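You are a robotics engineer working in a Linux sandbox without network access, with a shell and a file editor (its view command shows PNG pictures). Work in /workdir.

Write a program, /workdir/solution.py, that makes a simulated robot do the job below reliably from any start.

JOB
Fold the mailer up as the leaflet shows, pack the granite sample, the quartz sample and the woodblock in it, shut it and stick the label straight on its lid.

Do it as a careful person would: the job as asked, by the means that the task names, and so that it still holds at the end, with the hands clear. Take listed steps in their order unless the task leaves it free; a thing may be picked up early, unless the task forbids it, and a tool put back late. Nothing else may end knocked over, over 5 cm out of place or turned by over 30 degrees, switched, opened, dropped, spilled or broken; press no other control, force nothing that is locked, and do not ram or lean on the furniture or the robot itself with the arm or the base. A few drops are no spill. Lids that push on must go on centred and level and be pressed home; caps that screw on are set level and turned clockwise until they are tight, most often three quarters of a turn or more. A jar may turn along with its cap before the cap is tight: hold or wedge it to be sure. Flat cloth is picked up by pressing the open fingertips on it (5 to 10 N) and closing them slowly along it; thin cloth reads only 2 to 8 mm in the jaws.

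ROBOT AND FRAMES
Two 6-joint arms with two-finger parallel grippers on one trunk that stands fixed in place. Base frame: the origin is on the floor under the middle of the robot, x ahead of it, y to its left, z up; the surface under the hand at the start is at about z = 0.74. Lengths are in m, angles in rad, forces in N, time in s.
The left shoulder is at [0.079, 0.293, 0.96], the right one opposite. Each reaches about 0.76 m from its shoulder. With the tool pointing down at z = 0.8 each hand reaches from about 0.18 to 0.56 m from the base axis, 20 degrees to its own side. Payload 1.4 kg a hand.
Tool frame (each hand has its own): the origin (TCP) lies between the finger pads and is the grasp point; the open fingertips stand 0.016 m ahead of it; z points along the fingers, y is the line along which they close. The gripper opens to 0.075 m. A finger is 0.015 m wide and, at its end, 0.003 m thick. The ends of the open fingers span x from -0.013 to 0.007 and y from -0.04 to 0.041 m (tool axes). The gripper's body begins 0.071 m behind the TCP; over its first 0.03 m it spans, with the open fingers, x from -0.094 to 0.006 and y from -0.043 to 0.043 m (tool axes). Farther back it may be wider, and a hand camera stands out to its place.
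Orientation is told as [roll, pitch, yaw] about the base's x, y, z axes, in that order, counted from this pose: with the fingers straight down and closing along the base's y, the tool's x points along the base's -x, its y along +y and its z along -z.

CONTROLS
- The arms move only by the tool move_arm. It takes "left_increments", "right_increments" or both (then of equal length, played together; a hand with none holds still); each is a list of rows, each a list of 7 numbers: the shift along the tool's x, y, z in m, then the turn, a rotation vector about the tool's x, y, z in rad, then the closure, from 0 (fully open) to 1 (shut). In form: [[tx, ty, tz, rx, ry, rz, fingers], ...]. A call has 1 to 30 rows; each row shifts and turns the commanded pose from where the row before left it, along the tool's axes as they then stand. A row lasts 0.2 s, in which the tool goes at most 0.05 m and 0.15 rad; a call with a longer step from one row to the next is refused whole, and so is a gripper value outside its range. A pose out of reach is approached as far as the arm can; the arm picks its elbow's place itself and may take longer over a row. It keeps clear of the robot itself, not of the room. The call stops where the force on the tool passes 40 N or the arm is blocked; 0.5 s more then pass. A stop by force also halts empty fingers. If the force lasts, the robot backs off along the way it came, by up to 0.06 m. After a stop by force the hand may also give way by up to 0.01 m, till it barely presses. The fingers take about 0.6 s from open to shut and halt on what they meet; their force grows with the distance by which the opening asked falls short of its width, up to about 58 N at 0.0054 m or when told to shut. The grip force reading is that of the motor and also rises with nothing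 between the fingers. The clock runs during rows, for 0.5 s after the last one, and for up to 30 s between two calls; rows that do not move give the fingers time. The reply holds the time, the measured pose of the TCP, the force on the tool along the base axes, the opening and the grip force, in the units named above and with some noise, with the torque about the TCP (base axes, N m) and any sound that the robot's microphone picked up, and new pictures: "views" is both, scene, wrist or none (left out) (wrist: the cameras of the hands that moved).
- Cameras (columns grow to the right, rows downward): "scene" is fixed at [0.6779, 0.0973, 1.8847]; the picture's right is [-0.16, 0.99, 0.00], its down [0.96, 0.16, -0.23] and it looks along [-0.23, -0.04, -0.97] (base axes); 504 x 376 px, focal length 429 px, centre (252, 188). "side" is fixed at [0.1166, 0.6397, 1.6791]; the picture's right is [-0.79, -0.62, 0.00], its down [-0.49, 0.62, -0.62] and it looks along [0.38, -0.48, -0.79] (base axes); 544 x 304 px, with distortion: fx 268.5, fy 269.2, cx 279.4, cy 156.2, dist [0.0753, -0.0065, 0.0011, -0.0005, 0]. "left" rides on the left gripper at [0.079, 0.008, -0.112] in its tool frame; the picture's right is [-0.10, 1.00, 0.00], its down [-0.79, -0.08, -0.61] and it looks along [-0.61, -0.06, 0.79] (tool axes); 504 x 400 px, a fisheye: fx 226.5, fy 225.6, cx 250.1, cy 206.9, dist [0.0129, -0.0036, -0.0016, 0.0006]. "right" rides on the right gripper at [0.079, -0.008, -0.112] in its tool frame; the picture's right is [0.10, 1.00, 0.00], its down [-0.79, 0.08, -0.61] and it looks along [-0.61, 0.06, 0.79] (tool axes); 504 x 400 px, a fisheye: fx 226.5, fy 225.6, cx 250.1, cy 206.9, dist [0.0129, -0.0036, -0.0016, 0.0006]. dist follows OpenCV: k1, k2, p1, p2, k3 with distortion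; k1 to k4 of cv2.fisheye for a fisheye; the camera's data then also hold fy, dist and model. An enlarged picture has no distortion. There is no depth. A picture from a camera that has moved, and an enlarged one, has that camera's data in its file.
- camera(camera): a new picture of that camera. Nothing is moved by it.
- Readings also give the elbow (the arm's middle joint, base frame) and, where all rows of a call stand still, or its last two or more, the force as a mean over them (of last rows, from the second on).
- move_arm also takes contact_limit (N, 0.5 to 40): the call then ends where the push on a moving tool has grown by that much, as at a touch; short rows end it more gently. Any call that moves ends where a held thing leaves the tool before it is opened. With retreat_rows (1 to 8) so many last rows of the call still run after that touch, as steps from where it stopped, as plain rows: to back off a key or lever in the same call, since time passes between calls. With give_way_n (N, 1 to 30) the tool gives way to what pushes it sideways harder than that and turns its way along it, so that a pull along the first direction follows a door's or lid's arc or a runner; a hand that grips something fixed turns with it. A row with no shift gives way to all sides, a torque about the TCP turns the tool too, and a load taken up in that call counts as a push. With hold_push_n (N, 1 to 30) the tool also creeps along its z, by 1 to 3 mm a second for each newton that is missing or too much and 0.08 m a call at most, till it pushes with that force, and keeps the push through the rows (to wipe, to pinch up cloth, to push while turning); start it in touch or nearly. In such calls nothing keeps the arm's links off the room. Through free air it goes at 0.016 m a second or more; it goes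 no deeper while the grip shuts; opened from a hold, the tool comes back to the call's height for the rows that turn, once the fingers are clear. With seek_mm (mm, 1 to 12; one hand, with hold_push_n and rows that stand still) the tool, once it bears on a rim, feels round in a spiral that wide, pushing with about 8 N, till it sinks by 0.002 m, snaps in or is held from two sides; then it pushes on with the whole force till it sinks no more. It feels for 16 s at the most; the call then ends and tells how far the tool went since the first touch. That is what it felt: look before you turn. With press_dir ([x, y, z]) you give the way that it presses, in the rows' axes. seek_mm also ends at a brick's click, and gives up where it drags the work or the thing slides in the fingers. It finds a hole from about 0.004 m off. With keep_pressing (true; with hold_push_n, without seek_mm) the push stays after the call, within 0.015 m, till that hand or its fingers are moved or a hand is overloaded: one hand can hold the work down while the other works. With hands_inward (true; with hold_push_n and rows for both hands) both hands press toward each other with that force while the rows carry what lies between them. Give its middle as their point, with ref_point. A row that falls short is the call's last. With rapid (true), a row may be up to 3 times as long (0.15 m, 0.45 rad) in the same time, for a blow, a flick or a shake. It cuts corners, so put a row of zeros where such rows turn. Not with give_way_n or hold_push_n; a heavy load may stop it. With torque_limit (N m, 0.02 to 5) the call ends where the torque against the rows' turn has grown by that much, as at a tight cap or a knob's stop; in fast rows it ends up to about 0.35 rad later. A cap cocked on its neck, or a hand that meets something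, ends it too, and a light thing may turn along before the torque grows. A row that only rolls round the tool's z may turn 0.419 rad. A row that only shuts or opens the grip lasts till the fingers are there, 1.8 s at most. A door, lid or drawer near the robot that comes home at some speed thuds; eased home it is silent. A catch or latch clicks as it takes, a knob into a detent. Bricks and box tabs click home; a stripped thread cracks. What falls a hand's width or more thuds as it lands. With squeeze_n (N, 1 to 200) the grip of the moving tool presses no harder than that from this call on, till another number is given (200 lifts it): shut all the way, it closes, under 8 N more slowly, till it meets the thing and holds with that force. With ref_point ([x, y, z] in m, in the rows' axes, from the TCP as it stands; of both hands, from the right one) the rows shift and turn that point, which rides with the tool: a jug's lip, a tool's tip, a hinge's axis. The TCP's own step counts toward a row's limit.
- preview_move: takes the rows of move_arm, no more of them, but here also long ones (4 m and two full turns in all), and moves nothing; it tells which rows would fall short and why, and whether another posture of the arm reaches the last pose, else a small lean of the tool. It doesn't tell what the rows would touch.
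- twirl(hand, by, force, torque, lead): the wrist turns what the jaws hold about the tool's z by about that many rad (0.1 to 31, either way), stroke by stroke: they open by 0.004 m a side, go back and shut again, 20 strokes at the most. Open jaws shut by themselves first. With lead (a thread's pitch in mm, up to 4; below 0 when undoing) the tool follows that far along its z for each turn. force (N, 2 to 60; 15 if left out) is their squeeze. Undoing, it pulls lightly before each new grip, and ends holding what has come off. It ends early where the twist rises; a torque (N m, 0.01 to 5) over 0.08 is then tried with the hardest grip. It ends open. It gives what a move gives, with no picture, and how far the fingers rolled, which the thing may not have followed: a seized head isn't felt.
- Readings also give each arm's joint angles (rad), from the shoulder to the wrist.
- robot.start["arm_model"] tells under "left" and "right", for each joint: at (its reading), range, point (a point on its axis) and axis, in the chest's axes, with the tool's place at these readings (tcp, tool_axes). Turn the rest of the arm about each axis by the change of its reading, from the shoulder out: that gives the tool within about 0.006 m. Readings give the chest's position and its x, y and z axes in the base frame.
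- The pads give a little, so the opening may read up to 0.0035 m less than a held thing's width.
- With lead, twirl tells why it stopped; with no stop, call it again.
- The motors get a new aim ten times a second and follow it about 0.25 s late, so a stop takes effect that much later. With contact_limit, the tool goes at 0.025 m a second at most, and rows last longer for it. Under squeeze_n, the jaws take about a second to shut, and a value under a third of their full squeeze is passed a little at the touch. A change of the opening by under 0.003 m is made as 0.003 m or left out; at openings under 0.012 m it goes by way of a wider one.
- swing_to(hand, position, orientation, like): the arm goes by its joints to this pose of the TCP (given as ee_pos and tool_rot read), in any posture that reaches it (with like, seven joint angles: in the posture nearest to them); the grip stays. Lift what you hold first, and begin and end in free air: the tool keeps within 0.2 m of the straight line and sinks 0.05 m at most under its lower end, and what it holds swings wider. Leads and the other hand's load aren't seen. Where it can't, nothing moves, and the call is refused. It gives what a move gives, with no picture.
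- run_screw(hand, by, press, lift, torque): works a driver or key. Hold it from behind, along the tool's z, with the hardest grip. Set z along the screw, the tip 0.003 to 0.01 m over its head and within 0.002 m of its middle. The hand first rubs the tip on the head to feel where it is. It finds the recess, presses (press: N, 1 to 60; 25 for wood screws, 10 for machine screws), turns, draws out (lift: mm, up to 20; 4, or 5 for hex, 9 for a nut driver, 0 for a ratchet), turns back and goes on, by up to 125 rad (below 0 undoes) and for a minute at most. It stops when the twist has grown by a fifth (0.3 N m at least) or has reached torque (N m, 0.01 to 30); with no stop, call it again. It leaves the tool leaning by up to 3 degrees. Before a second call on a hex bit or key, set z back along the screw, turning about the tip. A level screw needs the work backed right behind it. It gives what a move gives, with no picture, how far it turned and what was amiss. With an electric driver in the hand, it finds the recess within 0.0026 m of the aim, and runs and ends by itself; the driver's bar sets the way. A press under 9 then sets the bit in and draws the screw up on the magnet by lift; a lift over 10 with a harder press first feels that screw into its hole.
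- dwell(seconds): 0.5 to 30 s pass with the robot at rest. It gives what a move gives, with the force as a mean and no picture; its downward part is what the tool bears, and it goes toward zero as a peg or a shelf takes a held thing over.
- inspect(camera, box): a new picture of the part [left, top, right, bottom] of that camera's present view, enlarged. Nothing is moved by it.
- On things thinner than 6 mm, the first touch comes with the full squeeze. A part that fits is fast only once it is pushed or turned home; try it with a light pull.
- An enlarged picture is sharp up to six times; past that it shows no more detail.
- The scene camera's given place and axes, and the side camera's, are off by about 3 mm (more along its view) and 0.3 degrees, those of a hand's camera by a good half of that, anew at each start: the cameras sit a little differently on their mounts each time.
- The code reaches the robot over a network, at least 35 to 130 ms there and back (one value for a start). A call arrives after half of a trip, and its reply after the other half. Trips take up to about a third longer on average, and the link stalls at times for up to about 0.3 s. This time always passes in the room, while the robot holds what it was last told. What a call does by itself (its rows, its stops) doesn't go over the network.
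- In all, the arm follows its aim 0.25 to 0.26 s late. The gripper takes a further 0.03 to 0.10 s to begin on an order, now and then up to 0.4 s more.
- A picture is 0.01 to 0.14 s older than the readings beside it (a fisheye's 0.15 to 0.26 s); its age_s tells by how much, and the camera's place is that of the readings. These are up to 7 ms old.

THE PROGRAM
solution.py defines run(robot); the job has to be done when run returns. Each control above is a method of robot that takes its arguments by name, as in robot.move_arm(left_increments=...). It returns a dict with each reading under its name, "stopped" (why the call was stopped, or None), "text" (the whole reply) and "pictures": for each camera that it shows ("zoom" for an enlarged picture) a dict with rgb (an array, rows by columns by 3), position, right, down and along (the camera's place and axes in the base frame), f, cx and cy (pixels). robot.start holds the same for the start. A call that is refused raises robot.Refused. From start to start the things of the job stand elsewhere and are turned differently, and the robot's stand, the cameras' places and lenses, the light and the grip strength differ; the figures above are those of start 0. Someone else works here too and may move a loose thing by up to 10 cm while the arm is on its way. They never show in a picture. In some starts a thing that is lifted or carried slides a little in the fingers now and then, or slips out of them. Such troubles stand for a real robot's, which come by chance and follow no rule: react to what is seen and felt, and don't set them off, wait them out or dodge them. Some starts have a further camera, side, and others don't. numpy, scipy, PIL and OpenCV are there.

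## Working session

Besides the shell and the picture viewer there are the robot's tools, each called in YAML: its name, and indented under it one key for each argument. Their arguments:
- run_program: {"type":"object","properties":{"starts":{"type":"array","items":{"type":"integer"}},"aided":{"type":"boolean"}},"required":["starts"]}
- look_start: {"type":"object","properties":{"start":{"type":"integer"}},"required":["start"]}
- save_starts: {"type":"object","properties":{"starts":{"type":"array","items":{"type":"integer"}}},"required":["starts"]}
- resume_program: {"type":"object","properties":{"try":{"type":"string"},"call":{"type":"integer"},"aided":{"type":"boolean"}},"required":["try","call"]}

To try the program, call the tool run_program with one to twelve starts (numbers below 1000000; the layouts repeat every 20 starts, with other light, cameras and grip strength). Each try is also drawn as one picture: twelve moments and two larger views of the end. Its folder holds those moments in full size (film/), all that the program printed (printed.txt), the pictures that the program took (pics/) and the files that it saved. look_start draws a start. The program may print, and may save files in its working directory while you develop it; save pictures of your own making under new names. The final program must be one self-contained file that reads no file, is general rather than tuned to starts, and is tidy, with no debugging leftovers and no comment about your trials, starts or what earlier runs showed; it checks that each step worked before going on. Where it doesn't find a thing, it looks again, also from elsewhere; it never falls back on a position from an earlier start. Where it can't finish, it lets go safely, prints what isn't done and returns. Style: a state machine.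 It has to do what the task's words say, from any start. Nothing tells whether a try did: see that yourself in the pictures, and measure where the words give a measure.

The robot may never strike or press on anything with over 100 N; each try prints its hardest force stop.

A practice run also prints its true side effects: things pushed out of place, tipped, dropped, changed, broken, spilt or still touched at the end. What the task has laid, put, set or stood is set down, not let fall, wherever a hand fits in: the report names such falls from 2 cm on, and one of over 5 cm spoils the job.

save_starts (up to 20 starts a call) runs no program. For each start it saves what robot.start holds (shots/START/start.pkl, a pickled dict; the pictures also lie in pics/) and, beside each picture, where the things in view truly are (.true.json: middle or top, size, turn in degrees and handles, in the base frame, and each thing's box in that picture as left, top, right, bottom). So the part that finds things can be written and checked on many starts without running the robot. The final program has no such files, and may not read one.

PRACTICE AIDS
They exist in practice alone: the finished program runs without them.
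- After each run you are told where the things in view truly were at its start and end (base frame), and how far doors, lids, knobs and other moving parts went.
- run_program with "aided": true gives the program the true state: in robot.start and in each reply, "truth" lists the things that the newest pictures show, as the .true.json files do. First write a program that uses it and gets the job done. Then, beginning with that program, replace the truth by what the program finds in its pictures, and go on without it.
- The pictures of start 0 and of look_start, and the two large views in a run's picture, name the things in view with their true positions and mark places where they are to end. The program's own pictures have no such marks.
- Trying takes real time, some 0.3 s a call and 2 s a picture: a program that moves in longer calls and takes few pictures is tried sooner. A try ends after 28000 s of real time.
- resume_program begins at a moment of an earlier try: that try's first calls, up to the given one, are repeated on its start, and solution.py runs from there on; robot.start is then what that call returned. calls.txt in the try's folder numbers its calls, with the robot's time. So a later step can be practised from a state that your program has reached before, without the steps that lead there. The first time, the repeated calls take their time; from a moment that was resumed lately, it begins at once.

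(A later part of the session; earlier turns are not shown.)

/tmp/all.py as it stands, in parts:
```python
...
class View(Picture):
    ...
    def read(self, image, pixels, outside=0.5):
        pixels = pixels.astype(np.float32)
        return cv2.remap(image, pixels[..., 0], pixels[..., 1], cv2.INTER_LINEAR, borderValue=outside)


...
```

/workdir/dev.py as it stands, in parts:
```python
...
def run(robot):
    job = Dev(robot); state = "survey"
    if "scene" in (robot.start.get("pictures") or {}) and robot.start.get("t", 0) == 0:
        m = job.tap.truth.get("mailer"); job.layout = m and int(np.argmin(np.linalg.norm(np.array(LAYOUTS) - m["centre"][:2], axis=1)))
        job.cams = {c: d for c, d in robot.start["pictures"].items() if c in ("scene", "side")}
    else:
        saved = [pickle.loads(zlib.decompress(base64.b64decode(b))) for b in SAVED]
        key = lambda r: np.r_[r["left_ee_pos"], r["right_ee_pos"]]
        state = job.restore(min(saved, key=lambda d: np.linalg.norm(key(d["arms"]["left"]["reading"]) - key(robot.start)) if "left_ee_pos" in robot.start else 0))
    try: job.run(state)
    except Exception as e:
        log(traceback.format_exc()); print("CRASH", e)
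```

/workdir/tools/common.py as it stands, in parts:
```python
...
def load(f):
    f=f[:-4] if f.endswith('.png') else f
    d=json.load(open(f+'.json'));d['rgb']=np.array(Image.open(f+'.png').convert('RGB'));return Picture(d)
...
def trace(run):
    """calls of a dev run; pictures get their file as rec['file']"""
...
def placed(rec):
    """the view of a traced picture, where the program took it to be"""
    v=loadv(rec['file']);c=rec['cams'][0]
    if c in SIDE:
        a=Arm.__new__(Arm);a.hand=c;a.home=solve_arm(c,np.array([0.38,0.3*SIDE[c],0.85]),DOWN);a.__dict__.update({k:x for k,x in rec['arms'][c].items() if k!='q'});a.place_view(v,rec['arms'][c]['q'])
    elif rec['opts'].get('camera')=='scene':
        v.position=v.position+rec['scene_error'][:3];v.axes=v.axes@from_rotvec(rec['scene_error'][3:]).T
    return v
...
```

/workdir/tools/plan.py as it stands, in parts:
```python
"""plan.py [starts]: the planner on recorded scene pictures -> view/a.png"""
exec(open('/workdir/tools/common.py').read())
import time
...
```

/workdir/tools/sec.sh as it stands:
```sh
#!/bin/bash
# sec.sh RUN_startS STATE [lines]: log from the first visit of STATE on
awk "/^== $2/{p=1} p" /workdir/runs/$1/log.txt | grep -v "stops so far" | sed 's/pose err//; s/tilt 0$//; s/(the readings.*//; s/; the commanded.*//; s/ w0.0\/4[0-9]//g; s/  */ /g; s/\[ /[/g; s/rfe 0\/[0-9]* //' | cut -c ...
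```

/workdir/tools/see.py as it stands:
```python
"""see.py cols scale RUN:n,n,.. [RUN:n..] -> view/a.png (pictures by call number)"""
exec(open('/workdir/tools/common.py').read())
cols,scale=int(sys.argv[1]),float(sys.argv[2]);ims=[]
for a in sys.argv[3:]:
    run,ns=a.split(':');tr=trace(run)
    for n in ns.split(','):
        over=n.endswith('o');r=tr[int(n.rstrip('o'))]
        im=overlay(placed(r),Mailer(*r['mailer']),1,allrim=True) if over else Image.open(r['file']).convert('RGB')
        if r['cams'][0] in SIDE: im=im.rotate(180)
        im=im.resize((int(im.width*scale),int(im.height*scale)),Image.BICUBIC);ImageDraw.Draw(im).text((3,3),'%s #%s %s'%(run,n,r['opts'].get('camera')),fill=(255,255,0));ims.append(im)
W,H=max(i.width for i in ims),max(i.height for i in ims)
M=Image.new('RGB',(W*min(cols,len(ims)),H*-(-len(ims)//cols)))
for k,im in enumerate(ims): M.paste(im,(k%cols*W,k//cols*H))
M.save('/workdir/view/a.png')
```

```bash
cd /workdir; for s in 80 81 83 85 86 87 89 90 92 93 96 99; do echo "-- $s"; grep -h "^zipped\|^lifted" runs/062_start$s/log.txt | head -4 | cut -c1-150| sed 's/ l \[[^|]*|/|/'; done; tools/sec.sh 062_start96 to_last_place 90 170 | tail -62
```

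```text
-- 80
zipped #86 t140 r [ 100 -118    5] d[14  4  0] F[-6  5  1] w70.7/2| fron=4 rfe=14 | pose err [-1.5  2
lifted #88 t143 r [ 114 -103   38] d[-1  0 -3] F[-2  5  3] w70.7/3| fron=35 rfe=15 | pose err [-1.5  
-- 81
zipped #86 t138 r [ 100 -118    3] d[10  0 -1] F[-6  5  1] w70.2/3| fron=4 rfe=21 | pose err [-1.  -1
lifted #88 t140 r [ 109 -103   38] d[-1 -3 -6] F[-2  5  2] w70.2/3| fron=35 rfe=18 | pose err [-1.  -
-- 83
-- 85
zipped #98 t173 r [ 100 -118    4] d[12  0  0] F[-6  6  0] w70.8/2| fron=4 rfe=22 | pose err [-1.8 -0
lifted #100 t176 r [ 112 -103   38] d[-1  0 -2] F[-2  5  3] w70.8/2| fron=38 rfe=21 | pose err [-1.8 
-- 86
zipped #186 t318 r [ 100 -118    3] d[11 -1 -2] F[-6  6  0] w70.2/3| fron=5 rfe=16 | pose err [-1.3  
lifted #188 t320 r [ 110 -103   38] d[-1 -3 -6] F[-2  6  2] w70.2/2| fron=36 rfe=23 | pose err [-1.3 
-- 87
zipped #95 t162 r [ 100 -118    4] d[11  2  0] F[-6  5  1] w71.6/3| fron=3 rfe=21 | pose err [-0.1  0.6 
lifted #97 t164 r [ 110 -103   38] d[-2 -5 -8] F[-2  5  3] w71.6/3| fron=30 rfe=18 | pose err [-0.1  0.6
-- 89
zipped #85 t138 r [ 100 -118    3] d[17  0  1] F[-6  5  0] w71.0/3| fron=2 rfe=24 rt=1 | pose err [-0
lifted #87 t140 r [ 117 -103   38] d[-2 -5 -7] F[-2  6  2] w71.0/3| fron=29 rfe=30 rt=1 | pose err [-
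-- 90
-- 92
zipped #79 t140 r [ 100 -118    5] d[15  0  0] F[-6  6  0] w70.3/2| rfe=13 | pose err [-0.9  0.7  2.4
lifted #81 t143 r [ 115 -103   38] d[-25  32  19] F[0 0 0] w69.9/0| rfe=12 | pose err [0.1 0.7 2.4] -
zipped #99 t181 r [ 100 -118    5] d[15  0  1] F[-6  6  0] w70.7/2| rfe=13 | pose err [-0.4  0.9  2.2
lifted #101 t184 r [ 115 -103   38] d[-26  34  21] F[0 1 0] w69.9/0| rfe=13 | pose err [-0.4  0.9  2.
-- 93
zipped #109 t181 r [ 100 -118    3] d[10  3  1] F[-5  5  1] w70.3/3| fron=4 rfe=21 | pose err [-1.9  
lifted #111 t184 r [ 110 -103   38] d[-1 -2 -5] F[-1  6  3] w70.3/3| fron=34 rfe=20 | pose err [-1.9 
-- 96
zipped #125 t204 r [ 100 -118    3] d[14  1  0] F[-5  5  1] w69.3/2| fron=4 rfe=20 | pose err [-1.   
lifted #127 t207 r [ 113 -103   38] d[-1 -2 -6] F[-1  6  2] w69.3/3| fron=34 rfe=26 | pose err [-1.  
-- 99
zipped #129 t224 r [ 100 -118    5] d[15  2 -1] F[-6  5  1] w69.3/2| fron=4 rfe=16 | pose err [-2.6  
lifted #131 t227 r [ 114 -103   38] d[-2 -3 -5] F[-1  6  3] w69.3/3| fron=33 rfe=19 | pose err [-2.6 
hold r [-50 8 4] d[-3 0 2] F[1 1 -15]
nudged #324 t548 l [60 -70 45] d[0 -1 1] F[-1 3 -2] r [-50 8 4] d[-1 0 2] F[0 0 -14] | fron=90 lfe=86 lo=39 lt=12 rfe=86 rbe=44 ro=37 rt=30 | [-3.7 -0.2 1.3] -0.9 
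 look #327 left n=203 fron 87/84 lo 44/39 rfe 82/79 rbe 84/44 ro 42/37 [-5.1 0.9 1.1] -0.7 
== back_wall #328 t563
 look #330 right n=237 fron 87/84 rfe 82/79 rbe 84/44 ro 42/37 [0.8 2.6 1.4] 0.2 
hold l [45 -15 4] d[0 -2 -1] F[2 1 -25]
gripped 2 #334 t573 r [104 105 41] d[1 1 -2] F[0 1 0] l [45 -15 4] d[0 -3 -1] F[1 1 -23] | fron=84 lfe=79 rfe=79 rbe=44 ro=37 rt=30 | [0.8 2.6 1.4] -0.8 
cranked #336 t576 r [108 78 58] d[-3 -45 -12] F[0 -1 0] l [45 -15 4] d[0 -1 0] F[2 5 -23] | fron=84 lfe=79 lo=39 rfe=79 rbe=44 ro=37 rt=30 | [0.8 2.6 1.4] -0.8 
cranked #338 t578 r [108 51 60] d[0 11 8] F[0 -1 0] l [45 -15 4] d[0 -3 -1] F[1 -1 -22] | fron=84 lfe=79 lo=39 rfe=79 rbe=44 ro=37 rt=30 | [0.8 2.6 1.4] -0.8 
cranked #340 t580 r [105 31 53] d[2 -10 -8] F[0 0 0] l [45 -15 4] d[0 -3 -1] F[2 1 -23] | fron=84 lfe=79 lbe=83 lo=39 rfe=79 rbe=44 ro=37 rt=30 | [0.8 2.6 1.4] -0.8 
cranked #342 t582 r [101 17 41] d[-3 12 12] F[0 -1 -1] l [45 -15 4] d[1 -2 0] F[0 -2 -22] | fron=84 lfe=79 lo=39 rfe=79 rbe=44 ro=37 rt=30 | [0.8 2.6 1.4] -0.8 
cranked #344 t583 r [101 17 41] d[2 -4 -3] F[0 0 -2] l [45 -15 4] d[0 -3 -1] F[1 1 -21] | fron=84 lfe=79 lbe=83 lo=39 rfe=78 rbe=44 ro=37 rt=30 | [0.8 2.6 1.4] -0.8 
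pressed #347 t586 r [101 17 41] d[5 1 -5] F[0 -4 -7] l [45 -15 4] d[0 -3 -1] F[1 0 -22] | fron=88 lfe=84 lbe=83 lo=39 rfe=75 rbe=44 ro=17 rt=30 | [0.8 2.6 1.4] -0.8 
held #349 t589 r [101 17 41] d[8 -5 -9] F[0 -2 -9] | fron=92 back=-0 lfe=88 lo=39 lt=12 rfe=74 rbe=44 ro=1 rt=30 | [-0.6 6.9 -0.6] 1.2 tilt 1
== first_side #352 t590
 look #354 left n=53 fron 87/92 back 92/-0 lo 40/38 rfe 82/74 rbe 84/44 ro 42/1 [-4.5 3.8 -0.4] 0.1 tilt 1
stood #356 t598 l [96 -12 116] d[-3 1 2] F[-1 0 -1] w69.7/0 r [-102 26 41] d[-20 -31 -34] F[-1 -2 -4] | fron=82 lfe=86 lo=74 lt=18 li=4 rfe=65 rbe=44 ro=12 rt=29 | [-25.8
rolling #358 t602 l [76 -12 70] d[7 -8 -7] F[-1 0 0] w49.1/0 r [-102 26 41] d[-21 -31 -34] F[0 -1 -5] | lfe=90 lbe=83 lo=90 lt=21 li=6 rfe=65 rbe=44 ro=12 rt=29 | [-25.8 
rolling #360 t606 l [86 -12 14] d[14 -3 -2] F[-1 0 -2] w25.4/0 r [-102 26 41] d[-21 -31 -34] F[0 0 -4] | lfe=111 lbe=83 lo=98 lt=16 li=1 rfe=65 rbe=44 ro=12 rt=29 | [-25.
rolled #362 t607 l [98 -12 22] d[8 -4 -2] F[-2 1 1] w22.5/0 r [-102 26 41] d[-21 -31 -34] F[1 1 -8] | lfe=106 lbe=83 lo=96 lt=15 li=1 rfe=65 rbe=44 ro=12 rt=29 | [-26.8 2
pinched #364 t610 l [99 -12 11] d[13 -20 -10] F[-1 1 -14] w8.6/0 r [-102 26 41] d[-21 -31 -34] F[0 -2 -4] | lfe=99 lbe=83 lo=93 lt=17 li=3 rfe=65 rbe=44 ro=12 rt=29 | [-2
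let go 88 #368 t620 l [112 -20 88] d[2 1 1] F[0 0 0] w29.4/0 r [-102 26 41] d[-22 -32 -34] F[0 0 -5] | back=0 lfe=85 lo=81 lt=15 li=2 rfe=65 rbe=44 ro=12 rt=29 | [-26.7 2
stood again #373 t638 l [103 -12 59] d[-9 3 3] F[-1 0 0] w36.1/0 r [-102 26 41] d[-18 -33 -34] F[0 1 -5] | lfe=84 lbe=82 lo=77 lt=29 li=2 rfe=65 rbe=44 ro=13 rt=29 | [-24
rolling #375 t640 l [77 -12 55] d[18 -13 -11] F[0 -1 -2] w49.3/0 r [-102 26 41] d[-19 -32 -34] F[1 0 -6] | lfe=80 lbe=82 lo=50 lt=30 li=2 rfe=65 rbe=44 ro=13 rt=29 | [-24
rolling #377 t642 l [86 -12 14] d[27 -6 -4] F[-2 1 -4] w26.7/4 r [-102 26 41] d[-21 -33 -35] F[1 1 -4] | lfe=80 lbe=82 lo=9 lt=84 li=3 rfe=65 rbe=44 ro=14 rt=29 | [-27.7 
rolled #379 t644 l [98 -12 22] d[26 -7 -2] F[-4 0 -2] w21.4/2 r [-102 26 41] d[-22 -33 -34] F[1 1 -5] | lfe=80 lbe=82 lo=16 lt=76 li=3 rfe=65 rbe=44 ro=14 rt=29 | [-28.7 
pinched #381 t647 l [99 -12 11] d[30 -11 -7] F[-3 0 -14] w9.5/3 r [-102 26 41] d[-23 -33 -34] F[0 -1 -4] | lfe=80 lbe=82 lo=-0 lt=92 li=4 rfe=65 rbe=44 ro=14 rt=29 | [-33
let go 90 #385 t657 l [129 -20 88] d[-1 0 1] F[0 0 1] w29.4/0 r [-102 26 41] d[-24 -33 -34] F[1 0 -6] | back=0 lfe=80 lo=26 lt=53 li=2 rfe=65 rbe=44 ro=14 rt=29 | [-33.7 
 TEXT #387 stopped in row 20 (left hand): the held thing left the tool
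stood again #393 t680 l [103 -12 59] d[-10 3 1] F[-1 1 0] w35.7/0 r [-102 26 41] d[-17 -40 -34] F[-1 2 -9] | back=0 lfe=80 lbe=82 lo=18 lt=52 li=0 rbe=42 ro=17 rt=29 | [-
rolling #395 t683 l [77 -12 55] d[18 -15 -13] F[0 1 0] w46.6/0 r [-102 26 41] d[-17 -39 -34] F[-1 2 -9] | back=0 lfe=80 lbe=82 lo=18 lt=52 li=0 rbe=42 ro=17 rt=29 | [-6.4
rolling #397 t685 l [86 -12 14] d[9 -5 -4] F[0 0 -1] w25.4/0 r [-102 26 41] d[-18 -40 -34] F[0 3 -9] | back=0 lfe=80 lbe=82 lo=11 lt=52 li=0 rbe=42 ro=17 rt=29 | [-6.4 61
rolled #399 t686 l [98 -12 22] d[1 1 1] F[0 -1 0] w22.5/0 r [-102 26 41] d[-17 -40 -34] F[-1 3 -8] | back=0 lfe=80 lbe=82 lo=13 lt=52 li=0 rbe=42 ro=17 rt=29 | [-6.4 61.3
pinched #401 t689 l [99 -12 11] d[7 -16 -7] F[0 1 -14] w8.8/0 r [-102 26 41] d[-18 -40 -34] F[-1 2 -7] | back=0 lfe=79 lbe=82 lo=-0 lt=52 li=0 rbe=42 ro=17 rt=29 | [-6.4 
let go 88 #405 t699 l [106 -20 88] d[-1 2 3] F[1 0 0] w30.0/0 r [-102 26 41] d[-18 -40 -34] F[0 3 -8] | back=0 lfe=79 lo=13 lt=52 li=0 rfe=65 rbe=42 ro=17 rt=29 | [-6.5 6
stood again #410 t717 l [103 -12 59] d[-11 3 3] F[0 2 0] w35.7/0 r [-102 26 41] d[-18 -39 -34] F[0 2 -8] | back=0 lfe=79 lbe=82 lo=13 lt=52 li=0 rbe=42 ro=17 rt=29 | [-6.
rolling #412 t719 l [77 -12 55] d[19 -16 -13] F[0 0 0] w49.3/0 r [-102 26 41] d[-18 -39 -34] F[-1 2 -8] | back=0 lfe=79 lbe=82 lo=13 lt=52 li=0 rbe=42 ro=17 rt=29 | [-6.5
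rolling #414 t721 l [86 -12 14] d[11 -7 -6] F[0 1 0] w25.4/0 r [-102 26 41] d[-18 -39 -34] F[0 2 -8] | back=0 lfe=79 lbe=82 lo=10 lt=52 li=0 rbe=42 ro=17 rt=29 | [-6.5 60
rolled #416 t722 l [98 -12 22] d[1 1 1] F[0 -1 1] w22.5/0 r [-102 26 41] d[-19 -39 -34] F[0 2 -7] | back=0 lfe=79 lbe=82 lo=13 lt=52 li=0 rbe=42 ro=17 rt=29 | [-6.5 60.3 
pinched #418 t725 l [99 -12 11] d[7 -14 -7] F[0 0 -13] w8.6/0 r [-102 26 41] d[-18 -39 -34] F[-1 2 -7] | back=0 lfe=78 lbe=82 lo=-0 lt=52 li=0 rbe=42 ro=17 rt=29 | [-6.5 
let go 90 #422 t735 l [106 -20 88] d[1 1 1] F[0 0 1] w29.8/0 r [-102 26 41] d[-18 -38 -34] F[0 2 -8] | back=0 lfe=78 lo=13 lt=52 li=0 rfe=65 rbe=42 ro=17 rt=29 | [-6.5 60
TROUBLE the left side's tabs do not click home
failed #426 t746 l [101 -12 100] d[-1 0 3] F[-1 0 1] w8.0/0 r [-102 26 41] d[-18 -38 -34] F[0 2 -8] | back=0 lfe=78 lo=13 lt=52 li=0 rfe=65 rbe=42 ro=17 rt=29 | [-6.5 60.
 look #433 None n=46 fron 87/68 lfe 89/78 lbe 89/82 lo 17/13 lt 19/52 li 82/0 [7.8 -19.4 0.5] 0.1 
== back_wall #433 t757
 look #435 right n=156 fron 87/68 lfe 89/78 lbe 89/82 rfe 82/65 rbe 84/42 ro 42/17 [-2.5 -0.7 1.1] -0.7 
hold l [45 -15 4] d[-1 -1 -2] F[-1 0 -17]
gripped 2 #439 t782 r [101 19 43] d[4 -1 -4] F[0 0 0] w0.0/34 l [45 -15 4] d[0 -1 -1] F[-2 0 -18] | fron=68 lfe=78 lbe=82 lo=13 rfe=65 rbe=42 ro=17 rt=29 | [-2.5 -0.7 2.1
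cranked #441 t784 r [101 17 41] d[20 -38 -19] F[-1 0 0] w0.0/33 l [45 -15 4] d[0 0 -1] F[-1 2 -19] | fron=68 lfe=78 lbe=82 lo=13 rfe=53 rbe=42 ro=17 rt=29 | [-2.5 -0.7 2.
pressed #444 t787 r [101 17 41] d[26 -22 -27] F[0 0 0] w0.0/33 l [45 -15 4] d[-1 -1 -1] F[-1 -1 -19] | fron=68 lfe=78 lbe=82 lo=13 rfe=57 rbe=42 ro=17 rt=29 | [-2.5 -0.7 
 TEXT #445 left hand out of reach, approached as far as the arm can: row 6 (row 6: the arm would meet the other arm; short by 0.007 m and 0.0 rad)
TROUBLE a move was stopped on its way
failed #446 t789 r [101 17 41] d[26 -22 -27] F[0 0 -1] w0.0/32 | fron=69 back=0 lfe=78 lbe=82 lo=13 rfe=58 rbe=42 ro=17 rt=29 | [-2.5 -0.7 2.1] -0.7 
 look #453 None n=275 fron 87/69 lfe 89/78 lbe 89/82 lt -8/52 li 82/0 [-0.1 0.1 2.2] -0.2 
 look #455 right n=213 fron 87/69 lfe 89/78 lbe 89/82 li 82/0 rfe 82/62 rbe 84/42 ro 42/17 [-1.5 1.8 2.2] -0.3 
slid r [9 113 2] d[18 -31 1] F[-5 8 -17] l [-53 56 2] d[-25 17 0] F[2 2 -11]
 look #461 right n=46 fron 87/69 lfe 89/78 lbe 89/82 lo 14/20 lt -8/51 li 82/0 rfe 82/62 rbe 84/43 ro 42/18 [-14.8 -9. 0.8] -5.8 
 stroke (0.337 0.070 -100) -> (0.395 0.080 -90) miss [-2.2 19.6] -13.8
 look #463 right n=122 fron 87/69 lfe 89/78 lbe 89/82 lo 14/20 lt -8/51 li 82/0 rfe 82/62 ro 42/18 [-3.6 -4.9 0.9] -2.0 
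slid r [69 50 4] d[-14 -23 2] F[3 7 -13] l [-30 -11 4] d[-4 24 0] F[3 -4 -8]
 look #469 right n=114 fron 87/69 lfe 89/78 lbe 89/82 lo 14/21 lt -8/51 li 82/0 rfe 82/63 rbe 84/44 ro 42/18 [-1. -7.1 -0.2] 0.1 
 stroke (0.393 0.100 -104) -> (0.395 0.080 -90) miss [-0. -14.5] -3.9
```

```bash
cd /workdir; cat src/g_x_arrange.py
```

```text
STRAIGHT = -math.pi / 2
RIM = RIM_PLACE[::7] * MM


def room_taken(marks, widths):
    """Points (m) all over the room that the hands take low beside the mailer, which is so wide (mm) at these v."""
    return np.array([(u, v) for v in sweep(marks[0], marks[-1], 10)
                     for u in np.linspace(-1, 1, 17) * np.interp(v, marks, widths)]) * MM


ROOM_TO_BEND = room_taken((-140, -50, -40, 75, 80, 160), (215, 205, 283, 307, 212, 219))
ROOM_TO_FOLD = room_taken((-140, -50, -40, 20, 30, 140), (145, 145, 235, 235, 150, 150))
ROOM_TO_PRY = room_taken((-30, 30), (262, 262))


def laid_out(points, mailer):
    return mailer.p[:2] + points @ mailer.R[:2, :2].T


def hub_of(mailer):
    """The pose of the flat blank's middle."""
    return np.r_[mailer.at(0, 47, 0)[:2], mailer.yaw]


def around_hub(hub, angles=None):
    return Mailer.lying(*(hub[:2] - rot(EZ, hub[2])[:2, 1] * 47 * MM), hub[2], angles)


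class Arranging(Bench):
    """The states that find everything and bring the blank to where it can be folded. Each returns the next one's name."""

    def survey(self):
        self.mailer = next(filter(None, map(search_blank, self.views())), None)
        if self.mailer is None:
            raise Trouble("the blank is not to be seen")
        return "calibrate"

    def calibrate(self):
        scene, shots = self.look_over(self.mailer.at(0, 47, 0), 0.33)[1], []
        for hand, s in SIDE.items():
            x, y, _ = self.mailer.at(0, 47, 0) - SHOULDER[hand]
            bearing = np.clip(-s * math.degrees(math.atan2(y, x)), 0, 42)
            for swing, heading, tilt, lean, far, z in (
                    (-10, -40, 10, 0, 0.32, 0.84), (0, -15, 30, -20, 0.46, 0.81), (5, 15, 10, 18, 0.38, 0.80),
                    (-10, 60, 30, 0, 0.41, 0.81), (16, 60, 8, -15, 0.35, 0.80), (0, 10, 20, 0, 0.33, 0.84)):
                out = np.array(cos_sin(-s * (bearing + swing))) * min(far, math.hypot(x, y) + 0.04)
                pose = tool(-s * (bearing + swing + heading), tilt, -s * lean)
                self.rig.go({hand: [dict(at=np.r_[SHOULDER[hand][:2] + out, z], tool=pose, gap=0.0)]}, rest=2)
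                shots.append((hand, *self.rig.snap(hand)))
            self.park(hand)
        self.mailer, used = self.rig.calibrate(shots, scene, self.mailer)
        if used < 3:
            raise Trouble("the hand cameras do not find the blank")
        self.edge, before = near_edge(self.rig.place_scene(self.rig.scene)), self.mailer
        self.observe()
        if misplacement(self.mailer, before) > 1.5:
            raise Trouble("the blank has been moved meanwhile")
        return "plan"

    def look_over(self, around=None, half=0.3):
        """The scene with both arms swung aside, and an enlarged part of it if a place is given."""
        self.park(*SIDE)
        self.rig.go({hand: [dict(at=np.array([0.12, 0.52 * s, 0.93]), tool=tool(72 * s))] for hand, s in SIDE.items()}, rest=1)
        views = [self.rig.overview()] + ([] if around is None else [self.rig.overview(around, half)])
        self.park(*SIDE)
        return views

    def views(self):
        """Pictures of the table, as many as are asked for: the scene with the arms in two places, then the hands' own."""
        yield self.look_over()[0]
        yield self.rig.overview()
        for y, (hand, s) in itertools.product((0.33, 0.05), SIDE.items()):
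            self.rig.go({hand: [dict(at=np.array([0.3, y * s, 0.98]), tool=tool(0, 5), gap=0.0)]}, rest=2)
            view = self.rig.look(hand)
            self.park(hand)
            yield view

    def take_stock(self):
        """Finds the feeder, the samples that are still outside, and the free part of the table."""
        for_label, for_blocks, for_table = itertools.tee(self.views(), 3)
        self.label = next((fit_label(view, label)[0] for view in for_label if (label := search_label(view)) is not None), None)
        if self.label is None:
            raise Trouble("the label is not to be seen")
        self.feeder, self.blocks = feeder_boxes(self.label), []
        while len(self.blocks) < len(self.berths) and (view := next(for_blocks, None)):
            for block in search_blocks(view, strangeness(view, self.mailer, self.feeder), self.edge, len(self.berths)):
                if len(self.others(block)) == len(self.blocks) < len(self.berths):
                    self.blocks.append(block)
        view = next(for_table)
        taken = bulky(table_map(view, strangeness(view, self.mailer, self.feeder), LOW, HIGH, CELL))
        taken[:round((self.edge + 0.05 - LOW[0]) / CELL)] = False
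        taken[:round((0.1 - LOW[0]) / CELL)] = True
        self.taken = taken
        self.ground = Ground(taken, [box.corners for box in self.feeder])

    def best_place(self, points, xs, ys, turns=(0,)):
        """The mailer's pose nearest to the handiest one at which these points stay clear of everything fixed."""
        def cost(x, y, turn):
            room = self.ground.room(laid_out(points, Mailer.lying(x, y, STRAIGHT + turn))).min()
            return 30 * max(0.02 - room, 0) + abs(y - 0.05) + 2 * abs(x - xs[0]) + 0.5 * abs(turn)

        x, y, turn = min(itertools.product(xs, ys, turns), key=lambda pose: cost(*pose))
        return Mailer.lying(x, y, STRAIGHT + turn)

    def route(self, goal):
        """The poses, one for each stroke, by which the blank gets to the goal clear of everything fixed."""
        start, end, options = hub_of(self.mailer), hub_of(goal), []
        for turn in wrap(end[2] - start[2]) + np.array([0, -2, 2]) * math.pi:
            if abs(turn) < 4.2:
                last = np.r_[end[:2], start[2] + turn]
                options += [[start, last]] + [
                    [start, *(np.array([x, y, start[2] + share * turn]) for share in shares), last]
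                    for x in np.arange(self.edge + 0.14, 0.51, 0.02) for y in np.arange(-0.1, 0.26, 0.02)
                    for shares in ((0,), (0.5,), (1,), (0, 1))]

        def strokes(legs):
            return np.concatenate([legs[:1]] + [np.linspace(a, b, 1 + math.ceil(max(
                abs(b[2] - a[2]) / 0.56, np.linalg.norm(b[:2] - a[:2]) / 0.13, 0.1)))[1:] for a, b in zip(legs, legs[1:])])

        def cost(hubs):
            fine = np.linspace(hubs[:-1], hubs[1:], 6)[1:].reshape(-1, 3)
            spots = (fine[:, 0] + 1j * fine[:, 1])[:, None] + np.exp(1j * fine[:, 2:]) * ((RIM - (0, 47 * MM)) @ (1, 1j))
            room = self.ground.room(np.stack([spots.real, spots.imag], -1)).min(1)
            overhang = np.maximum(self.edge - 0.05 - spots.real.min(1), 0)
            return (10 * np.maximum(0.02 - room, 0) + overhang).sum() + 0.1 * len(hubs) + np.abs(np.diff(hubs[:, :2], axis=0)).sum()

        return [around_hub(hub) for hub in min(map(strokes, options), key=cost)[1:]]

    def plan(self):
        """Chooses where the walls and ears are bent, where all the rest is done, and the way there."""
        self.observe()
        self.take_stock()
        if len(self.blocks) < len(self.berths):
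            raise Trouble("a sample is not to be seen")
        lanes = np.arange(0, 0.095, 0.01)
        self.last_place = self.best_place(np.r_[RIM, ROOM_TO_FOLD], [0.395], lanes)
        depths = [self.edge + 0.11 if 0.11 < x - self.edge < 0.14 else x for x in (0.395, 0.382, 0.37)]
        self.middle_place = self.best_place(np.r_[RIM, ROOM_TO_BEND], depths, np.arange(0, 0.165, 0.01), (0, -0.07, -0.14))
        if self.middle_place.p[1] <= lanes[-1] and abs(self.middle_place.yaw - STRAIGHT) < 0.01 and self.middle_place.p[0] > 0.38:
            self.last_place = self.middle_place
        self.strokes = self.route(self.middle_place)
        passed = [self.mailer, *self.strokes, self.last_place]
        outlines = [laid_out(RIM, around_hub(hub_of(a) + t * np.r_[hub_of(b)[:2] - hub_of(a)[:2], wrap(b.yaw - a.yaw)]))
                    for a, b in zip(passed, passed[1:]) for t in np.linspace(0, 1, 7)]
        self.zone = Ground(np.zeros_like(self.taken), outlines + [laid_out(ROOM_TO_PRY, self.middle_place)])
        return "clear"

    def clear(self):
        """Slides one sample out of the blank's and the hands' way."""
        in_way = [b for b in self.blocks if self.zone.room(Box(b, BLOCK).corners).min() < 0.006]
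        _, block, goal = max((self.better_place(block, self.zone) for block in in_way), key=merit_of, default=(0, None, None))
        if goal is None:
            return "to_middle"
        self.drag(block, goal)
        self.take_stock()
        return "clear"

    def in_the_way(self, block, tray=None):
        """The table and all that stands on it, but for this block."""
        boxes = [Box((0.6, 0, 0), (0.9, 2, 0.1), TABLE - 0.115), *self.feeder] + [Box(b, BLOCK) for b in self.others(block)]
        if tray:
            boxes += [Box((*tray.p[:2], tray.yaw), (0.21, 0.124, 0.068)),
                      Box((*tray.at(0, 59, 0)[:2], tray.yaw), (0.296, 0.024, 0.176), TABLE + 0.062)]
        return boxes

    def others(self, block):
        return [b for b in self.blocks if np.linalg.norm(b[:2] - block[:2]) > 0.03]

    @staticmethod
    def hand_for(block):
        return "left" if block[1] > 0.05 else "right"

    def grasp_for(self, block, boxes):
        """The best way to take a block by its long sides: its merit, the heading and the tilt."""
        arm, options = self.arms[self.hand_for(block)], []
        for heading in math.degrees(block[2]) + np.array([0, 180]):
            for tilt in (30, 37):
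                aims = [dict(at=np.r_[block[:2], TABLE + z], tool=tool(heading, tilt), pad=0, gap=0.07) for z in (0.007, 0.05, 0.1)]
                options.append((min(0.02, *(arm.leeway(aim, boxes) for aim in aims)) - tilt * 1e-4, heading, tilt))
        return max(options)

    def better_place(self, block, zone=None):
        """Where a block can be slid to so that it is out of the zone and easy to take: merit, the block, the place."""
        panels = [p + RIM_PLACE[RIM_PANEL == n] @ R[:, :2].T * MM for n, (R, p) in enumerate(self.mailer.frames().values())]
        ground = Ground(self.taken, [box.corners for box in self.feeder] + [Box(b, BLOCK).corners for b in self.others(block)]
                        + [points for points in panels if points[:, 2].min() < TABLE + 0.03])
        rim, boxes = Box(block, BLOCK).corners[::2], self.in_the_way(block, self.last_place)
        rim = np.r_[rim, (rim + rim[[1, 3, 0, 2]]) / 2]
        best = (-np.inf, block, None)
        for bearing, far in itertools.product(range(0, 360, 15), np.arange(0.03, 0.25, 0.03)):
            shift = np.array([*cos_sin(bearing), 0]) * far
            room = ground.room(rim + np.outer(np.linspace(0, 1, 9), shift)[:, None]).min(1)
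            free = min(room[-1] - 0.012, (rim + shift)[:, 0].min() - self.edge - 0.012, room.min() - min(room[0] - 0.003, 0.008),
                       zone.room(rim + shift).min() - 0.018 if zone else 1)
            if free >= 0 and 0.2 < np.linalg.norm((block + shift - SHOULDER[self.hand_for(block)])[:2]) < 0.56:
                merit = max(self.grasp_for(block + shift, boxes)[0], -0.03) - 0.04 * far + 0.2 * min(room[-1], 0.04)
                best = max(best, (merit, block, block + shift), key=merit_of)
        return best

    def hover(self, hand, spot, height, pose, gap):
        arm = self.arms[hand]
        self.rig.go({hand: [dict(at=np.r_[arm.aim["at"][:2], max(arm.aim["at"][2], TABLE + 0.11)], push=NO_PUSH),
                            dict(at=np.r_[spot[:2], TABLE + 0.11], tool=pose, gap=gap, pad=0),
                            dict(at=np.r_[spot[:2], TABLE + height])]}, rest=2)

    def sight_block(self, hand, block):
        """The block as the hand's camera finds it from above."""
        view = self.rig.look(hand)
        seen, clearness = fit_box(view, strangeness(view, self.mailer, self.feeder), block, BLOCK)
        if clearness < 0.5 or np.linalg.norm(seen[:2] - block[:2]) > 0.025:
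            raise Trouble("the sample no longer lies where it was")
        return seen

    def drag(self, block, goal):
        """Slides a block with the fingertips pressed on its top."""
        hand, boxes = self.hand_for(block), self.in_the_way(block, self.mailer if self.mailer.angles["back"] > 45 else None)
        spots = [np.r_[p[:2], TABLE + z] for p in np.linspace(block, goal, 4) for z in (0.02, 0.1)]
        x, y, _ = (block + goal) / 2 - SHOULDER[hand]

        def merit(swing, tilt):
            pose = tool(math.degrees(math.atan2(y, x)) + swing, tilt)
            room = min(self.arms[hand].leeway(dict(at=at, tool=pose, pad=0, gap=0), boxes) for at in spots)
            return min(room, 0.02) - 1e-4 * tilt - 3e-5 * abs(swing)

        swing, tilt = max(itertools.product((0, -30, 30, -60, 60), (8, 18, 27, 35, 42)), key=lambda pose: merit(*pose))
        self.hover(hand, block, 0.05, tool(math.degrees(math.atan2(y, x)) + swing, tilt), 0.0)
        start = self.sight_block(hand, block)
        count = math.ceil(np.linalg.norm(goal[:2] - start[:2]) / 0.01)
        self.slide({hand: np.linspace(*(np.r_[p[:2], TABLE + BLOCK[2] + 0.002] for p in (start, goal)), count + 1)})

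    def slide(self, paths, press=5.0):
        """Sets fingertips down at the starts of their paths and draws them along; what they lag is made up for."""
        self.rig.go({hand: [dict(at=path[0] + 0.014 * EZ)] for hand, path in paths.items()}, rest=2)
        ways = {}
        for hand, path in paths.items():
            miss = (self.arms[hand].tip - self.arms[hand].aim["at"]) * (1, 1, 0)
            ways[hand] = [dict(at=path[0] - miss, pace=0.004), dict(push=-press * EZ, rows=2)]
            for before, at in zip(path, path[1:]):
                step = at - before
                ways[hand].append(dict(at=at, push=0.55 * press * step / (np.linalg.norm(step) + 0.002) - press * EZ))
        for _ in range(3):
            going = self.rig.move(ways, rest=1)
            short = {hand: (path[-1] - self.arms[hand].tip) * (1, 1, 0) for hand, path in paths.items()}
            if not going or max(map(np.linalg.norm, short.values())) < 0.004:
                break
            ways = {hand: [dict(at=self.arms[hand].aim["at"] + 1.3 * short[hand], rows=2)] for hand in paths}
        self.note("slid")
        self.rig.go({hand: [dict(at=np.r_[self.arms[hand].tip[:2], path[-1][2]], push=NO_PUSH, rows=2),
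                            dict(at=np.r_[self.arms[hand].tip[:2], TABLE + 0.1])] for hand, path in paths.items()}, rest=1)

    def stroke_grips(self, poses):
        """For each hand, the path of a spot on the mailer through these poses and the tool's axes for pressing on it."""
        spots, stances = [(48, 15)], [(0, 8), (20, 8), (20, 0)]
        if self.mailer.angles["right outer"] < 20:
            spots = [(62, 5), (140, 20), (70, 90), (65, 190), (0, 200)]
            stances = [(15, 0), (45, 0), (75, 0), (0, 15), (20, 15)]
        if self.mailer.angles["front"] < 5:
            spots += [(70, -90), (0, -85)]
        paths = [np.array([pose.at(s * u, v, CARD + 1) for pose in poses]) for u, v in spots for s in (-1, 1)]
        options = {hand: [] for hand in SIDE}
        raised = [points[points[:, 2] > TABLE + 0.02] for points in (
            pose.carried(np.r_[FACE_PANEL, RIM_PANEL], np.r_[FACE_PLACE, RIM_PLACE])[0] for pose in (poses[0], poses[-1]))]
        for (hand, arm), path, (inward, lean) in itertools.product(self.arms.items(), paths, stances):
            far = np.linalg.norm((path - SHOULDER[hand])[:, :2], axis=1).max()
            pose = tool(-inward * SIDE[hand], np.interp(far, (0.36, 0.6), (5, 38)), -lean * SIDE[hand])
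            aims = [dict(at=at, tool=pose, pad=0, gap=0) for at in path[[0, len(path) // 2, -1]]]
            room = min(0.02, path[:, 0].min() - self.edge - 0.01, *(arm.leeway(aim, self.feeder) for aim in aims))
            bulks = [arm.bulk(aim) for aim in aims]
            for points, (centres, radii) in zip(raised, bulks[::2]):
                room = (cdist(points, centres) - radii - 0.01).min(initial=room)
            options[hand].append((room - 3e-5 * (inward + 3 * lean) - 0.01 * far, path, pose, bulks))

        def merit(left, right):
            apart = min((cdist(a, b) - ra[:, None] - rb).min() for (a, ra), (b, rb) in zip(left[3], right[3]))
            span = np.linalg.norm(left[1][0] - right[1][0])
            return min(left[0], right[0], 0.5 * (apart - 0.03), 0.3 * (span - 0.08)) + 0.2 * (left[0] + right[0])

        best = [sorted(found, key=merit_of)[-14:] for found in options.values()]
        return {hand: grip[1:3] for hand, grip in zip(SIDE, max(itertools.product(*best), key=lambda pair: merit(*pair)))}

    def stroke(self, goal):
        """Slides and turns the mailer to a pose close by, with a fingertip of each hand pressed on it.

        The fingertips creep on the card, so they go somewhat farther than the mailer is to."""
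        start = hub_of(self.mailer)
        step = np.r_[1.17 * (hub_of(goal) - start)[:2], 1.3 * wrap(goal.yaw - self.mailer.yaw)]
        count = math.ceil(max(abs(step[2]) / 0.05, np.linalg.norm(step[:2]) / 0.01, 3))
        poses = [around_hub(hub, self.mailer.angles) for hub in np.linspace(start, start + step, count + 1)]
        grips, ways = self.stroke_grips(poses), {}
        for hand, (path, pose) in grips.items():
            at = self.arms[hand].aim["at"]
            height = max(at[2], TABLE + 0.1)
            ways[hand] = [dict(at=np.r_[at[:2], height]), dict(at=np.r_[path[0][:2], height], gap=0.0, pad=0, tool=pose)]
        self.rig.go(ways, rest=2)
        self.observe("right")
        if misplacement(self.mailer, poses[0]) < 2.5:
            self.slide({hand: path for hand, (path, _) in grips.items()}, 11)
            self.mailer = goal.folded(self.mailer.angles)
            self.observe("right")

    def place(self, goal, leeway=1.0):
        """Strokes the mailer to a pose, to within so many times 8 mm and 3 degrees."""
        for _ in range(5):
            if misplacement(self.mailer, goal) < leeway:
                return
            self.stroke(goal)
        if misplacement(self.mailer, goal) > 2.4 * leeway:
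            raise Trouble("the mailer does not slide to its place")

    def to_middle(self):
        for goal in self.strokes[:-1]:
            self.place(goal, 4)
        self.place(self.middle_place)
        self.station = self.middle_place
        return "start_front"

    def to_last_place(self):
        self.station = self.last_place
        self.place(self.station, 1.6)
        return "nudge_front"
```

```bash
cd /workdir; python3 tools/see.py 3 1.1 062_start96:201o,206o,212o,279,330o,354o; grep -h " look #" runs/062_start*/log.txt | sed 's/.*n=//' | awk '{print $1}' | sort -n | awk '{a[NR]=$1} END{print NR; for(i=1;i<=45;i++) printf "%s ", a[i]}'; echo; for d in runs/062_start*; do awk -v d=$d '/^==/{s=$2} /^  look/{split($4,a,"="); if(a[2]<125) print substr(d,15), s, $2,$3,$4, $(NF-6),$(NF-5),$(NF-4),$(NF-3),$(NF-2)}' $d/log.txt; done | cut -c1-100
```

```text
593
46 46 46 46 53 53 59 61 63 66 69 74 74 74 76 79 80 82 83 85 90 90 99 100 102 103 103 103 106 109 111 112 114 115 119 122 123 131 137 137 140 141 144 146 150 
80 second_side #359 left n=82 [ 1.7 0.5 -0.5] -0.2
80 wings #438 right n=74 err [-0.9 1.6 1.7] 0.5
80 wings #458 left n=69 err [2.1 6.7 0.9] 0.3
81 second_side #299 left n=90 [ 1.1 -2.1 -0.4] -0.3
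81 wings #404 right n=103 err [-0. -1.9 0.2] -0.3
81 wings #425 left n=83 err [3.8 1.6 0.2] 0.8
83 second_side #284 left n=59 err [1.4 0.2 0.2] -0.1
83 wings #380 right n=100 err [-2.4 0. 0.1] -0.1
83 wings #400 left n=53 err [1.7 3. 0.3] 0.4
83 lay_label #535 right n=74 err [-1.8 2.7 2.1] -0.6
85 back_wall #372 right n=99 err [-1.8 -3.9 0.1] 0.8
85 back_wall #475 right n=61 [ 2.6 -9.1 0.3] 2.6
85 back_wall #510 right n=46 [ 3.3 -10.7 0.9] 2.2
86 back_wall #532 right n=63 [ 2.6 -9.7 1.8] 1.1
86 back_wall #630 right n=46 err [-0.7 -1.5 1.8] 0.4
87 back_wall #260 right n=119 err [-0.5 -2. 0.4] 0.6
87 second_side #314 left n=85 err [0.2 0.3 1.2] -0.2
87 wings #395 right n=106 err [-1.4 0.4 0.6] -0.4
87 wings #415 left n=79 [3. 0.3 1. ] -1.4
89 second_side #332 left n=80 err [1.4 0.5 0.4] -0.7
89 wings #429 right n=115 err [-0.9 0.9 0.2] -0.7
89 wings #449 left n=66 err [3.8 1.2 0.5] 0.1
96 ears #206 right n=74 err [-2.2 17.3 2.4] 0.3
96 first_side #354 left n=53 err [-4.5 3.8 -0.4] 0.1
96 first_side #433 None n=46 [ 7.8 -19.4 0.5] 0.1
96 back_wall #461 right n=46 err [-14.8 -9. 0.8] -5.8
96 back_wall #463 right n=122 err [-3.6 -4.9 0.9] -2.0
96 back_wall #469 right n=114 err [-1. -7.1 -0.2] 0.1
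96 back_wall #471 right n=103 err [-0.1 -4. -0.2] -0.1
96 back_wall #475 right n=112 err [-1.7 -7.6 0.2] 0.4
96 back_wall #477 right n=123 err [-0.5 -3.5 0.1] 0.3
96 back_wall #483 right n=90 err [-1.3 -5.5 0.6] 0.6
96 back_wall #485 right n=102 err [-0.8 -7.6 1.1] 0.2
96 back_wall #491 right n=76 err [-2.3 -9.7 0.3] 0.0
99 back_wall #457 right n=109 err [-2.1 4.1 1.2] -0.5
99 first_side #479 left n=103 [-15.9 3.9 1. ] -0.5
99 back_wall #544 right n=111 err [-1.3 4.9 1.5] 0.3
```

View /workdir/view/a.png

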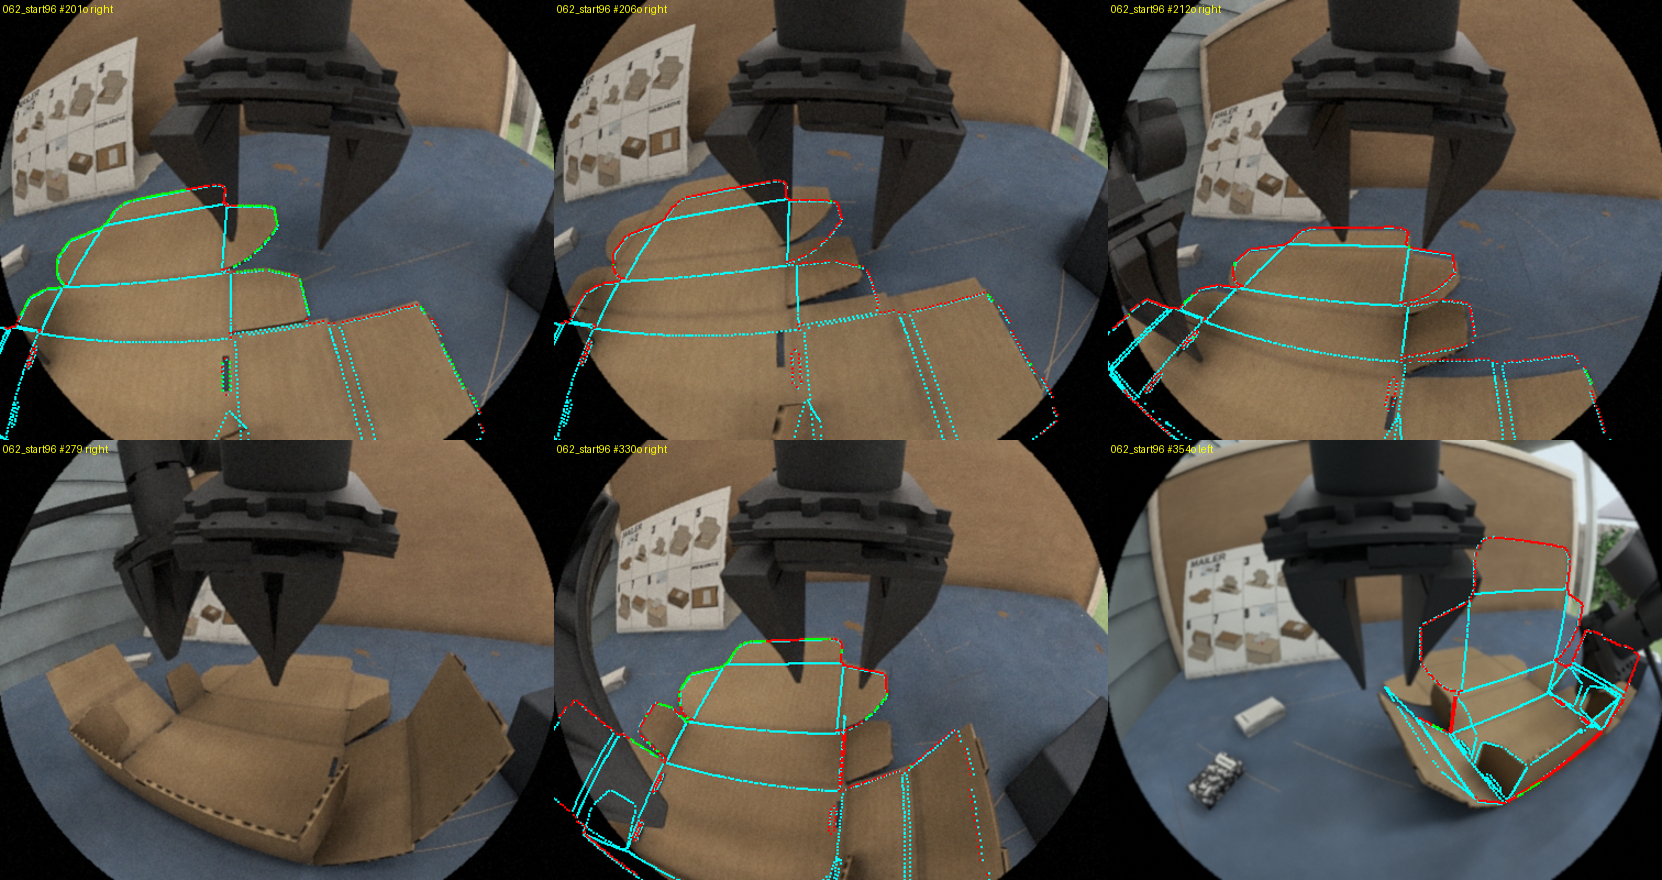

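```bash
cd /workdir; cat tools/common.py; cat > /tmp/a.py <<'E'
exec(open('/workdir/tools/common.py').read())
np.set_printoptions(precision=4,suppress=True,linewidth=200)
tr=trace('062_start96')
for n in range(200,213):
    r=tr[n]; print(n,r['call'],r['t'],r.get('right_ee_pos'),r.get('right_tool_rot'),r.get('right_joint angles'))
    if 'file' in r:
        j=json.load(open(r['file'].replace('.png','.json'))); print('    ',j['position'],j.get('age_s'), r['arms']['right']['q'])
E
python3 /tmp/a.py
```

```text
import sys,json,pickle,glob,os
_src=''.join(open(_f).read() for _f in sorted(glob.glob('/workdir/src/[a-y]_*.py')));open('/tmp/all.py','w').write(_src);exec(compile(_src,'/tmp/all.py','exec'))

from PIL import Image,ImageDraw
np.set_printoptions(precision=4,suppress=True,linewidth=200)
def load(f):
    f=f[:-4] if f.endswith('.png') else f
    d=json.load(open(f+'.json'));d['rgb']=np.array(Image.open(f+'.png').convert('RGB'));return Picture(d)
def plane(pic,o,a,b,ra,rb,res,grid=0.01):
    A,B=np.meshgrid(np.arange(ra[0],ra[1],res),np.arange(rb[1],rb[0],-res))
    im=Image.fromarray(pic.sample(o+A[...,None]*a+B[...,None]*b))
    if grid:
        d=ImageDraw.Draw(im,'RGBA')
        for k in range(int(np.ceil(ra[0]/grid)),int(ra[1]/grid)+1):
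            x=(k*grid-ra[0])/res;d.line([x,0,x,im.height],fill=(0,255,255,160 if k%5==0 else 50))
            if k%2==0:d.text((x+1,0),str(round(k*grid*1000)),fill=(255,255,0))
        for k in range(int(np.ceil(rb[0]/grid)),int(rb[1]/grid)+1):
            y=(rb[1]-k*grid)/res;d.line([0,y,im.width,y],fill=(0,255,255,160 if k%5==0 else 50))
            if k%2==0:d.text((0,y),str(round(k*grid*1000)),fill=(255,255,0))
    return im
HALF=np.array([(0,-111),(8,-114),(11,-122),(100.5,-122),(100.5,-120.5),(130,-118.5),(155,-104),(155,-61.5),(167,-60.5),(167,-56.5),(234.5,-53.5),(234.5,53.5),(167,56.5),(167,60.5),(155,61.5),(155,104),(130,118.5),(100.5,120.5),(100,126.5),(110,131),(120,139),(130,150),(138,161),(146.5,174),(146.5,211.5),(92.5,230),(92.5,237),(87.5,237),(87.5,272),(86,280),(81,287.5),(74,292.5),(65,294)])*1e-3
OUT=np.r_[HALF,HALF[::-1]*[-1,1]]
def truth(i):
    th={}
    for f in glob.glob(f'/workdir/shots/{i}/pics/*.true.json'):
        for e in json.load(open(f))['things']: th[e['name']]=e
    return th
def loadv(f):
    f=f[:-4] if f.endswith('.png') else f
    d=json.load(open(f+'.json'));d['rgb']=np.array(Image.open(f+'.png').convert('RGB'));return View(d)
def overlay(v,m,scale=2,guess=None,allrim=False):
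    im=Image.fromarray(v.rgb).resize((v.rgb.shape[1]*scale,v.rgb.shape[0]*scale),Image.BICUBIC);d=ImageDraw.Draw(im)
    def dots(px,col):
        for x,y in (px+0.5)*scale-0.5: d.rectangle([x-.5,y-.5,x+.5,y+.5],fill=col)
    if guess: dots(outline_points(v,guess)[2],(255,255,0))
    if allrim:
        fr=list(m.frames().values());dots(v.project(np.array([fr[n][1]+fr[n][0][:,:2]@uv*MM for n,uv in zip(RIM_PANEL,RIM_PLACE)])),(0,255,255))
    _,P,px,ac=outline_points(v,m)
    if len(px):
        e=find_edges(v,px,ac,3);ok=np.abs(e)<1.2;dots(px[ok],(0,255,0));dots(px[~ok],(255,0,0))
    return im
def trace(run):
    """calls of a dev run; pictures get their file as rec['file']"""
    d=sorted(glob.glob('/workdir/runs/%s*'%run),key=len)[0] if not run.startswith('/') else run;out=[]
    with open(d+'/trace.pkl','rb') as f:
        while True:
            try: out.append(pickle.load(f))
            except EOFError: break
    fs=[f for f in sorted(glob.glob(d+'/pics/*.png'),key=lambda f:int(os.path.basename(f).split('_')[0]))]
    pics=[r for r in out if r['cams']]
    for r,f in zip(pics[::-1],fs[::-1]):
        assert f.endswith(r['cams'][0]+'.png'),(f,r['cams']);r['file']=f
    return {r['n']:r for r in out}
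def placed(rec):
    """the view of a traced picture, where the program took it to be"""
    v=loadv(rec['file']);c=rec['cams'][0]
    if c in SIDE:
        a=Arm.__new__(Arm);a.hand=c;a.home=solve_arm(c,np.array([0.38,0.3*SIDE[c],0.85]),DOWN);a.__dict__.update({k:x for k,x in rec['arms'][c].items() if k!='q'});a.place_view(v,rec['arms'][c]['q'])
    elif rec['opts'].get('camera')=='scene':
        v.position=v.position+rec['scene_error'][:3];v.axes=v.axes@from_rotvec(rec['scene_error'][3:]).T
    return v
def arm_of(rec,h):
    a=Arm.__new__(Arm);a.hand=h;a.home=solve_arm(h,np.array([0.38,0.3*SIDE[h],0.85]),DOWN);a.__dict__.update({k:x for k,x in rec['arms'][h].items() if k!='q'});return a
def tip_of(tr,n,h):
    """aim and place (mailer frame, mm) and force after call n"""
    rec=tr[n+1];a=arm_of(rec,h);m=Mailer(*rec['mailer']);_,_,p,R=chain(h,rec['arms'][h]['q']+a.offsets);t=p+a.shift+R@a.tip_offset(a.aim)
    return (a.aim['at']-m.p)@m.R/MM,(t-m.p)@m.R/MM,-np.array(tr[n].get(h+'_mean force',tr[n].get(h+'_wrist_force',[0,0,0])))@m.R
200 move_arm 332.8 [0.5061, 0.0222, 0.8106] [0.117, -0.253, -0.066] [0.597, 1.21, 0.0, 0.606, 1.056, 1.632, 0.639]Traceback (most recent call last):
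  File "/tmp/a.py", line 5, in <module>
    r=tr[n]; print(n,r['call'],r['t'],r.get('right_ee_pos'),r.get('right_tool_rot'),r.get('right_joint angles'))
                               ~^^^^^
KeyError: 't'
```

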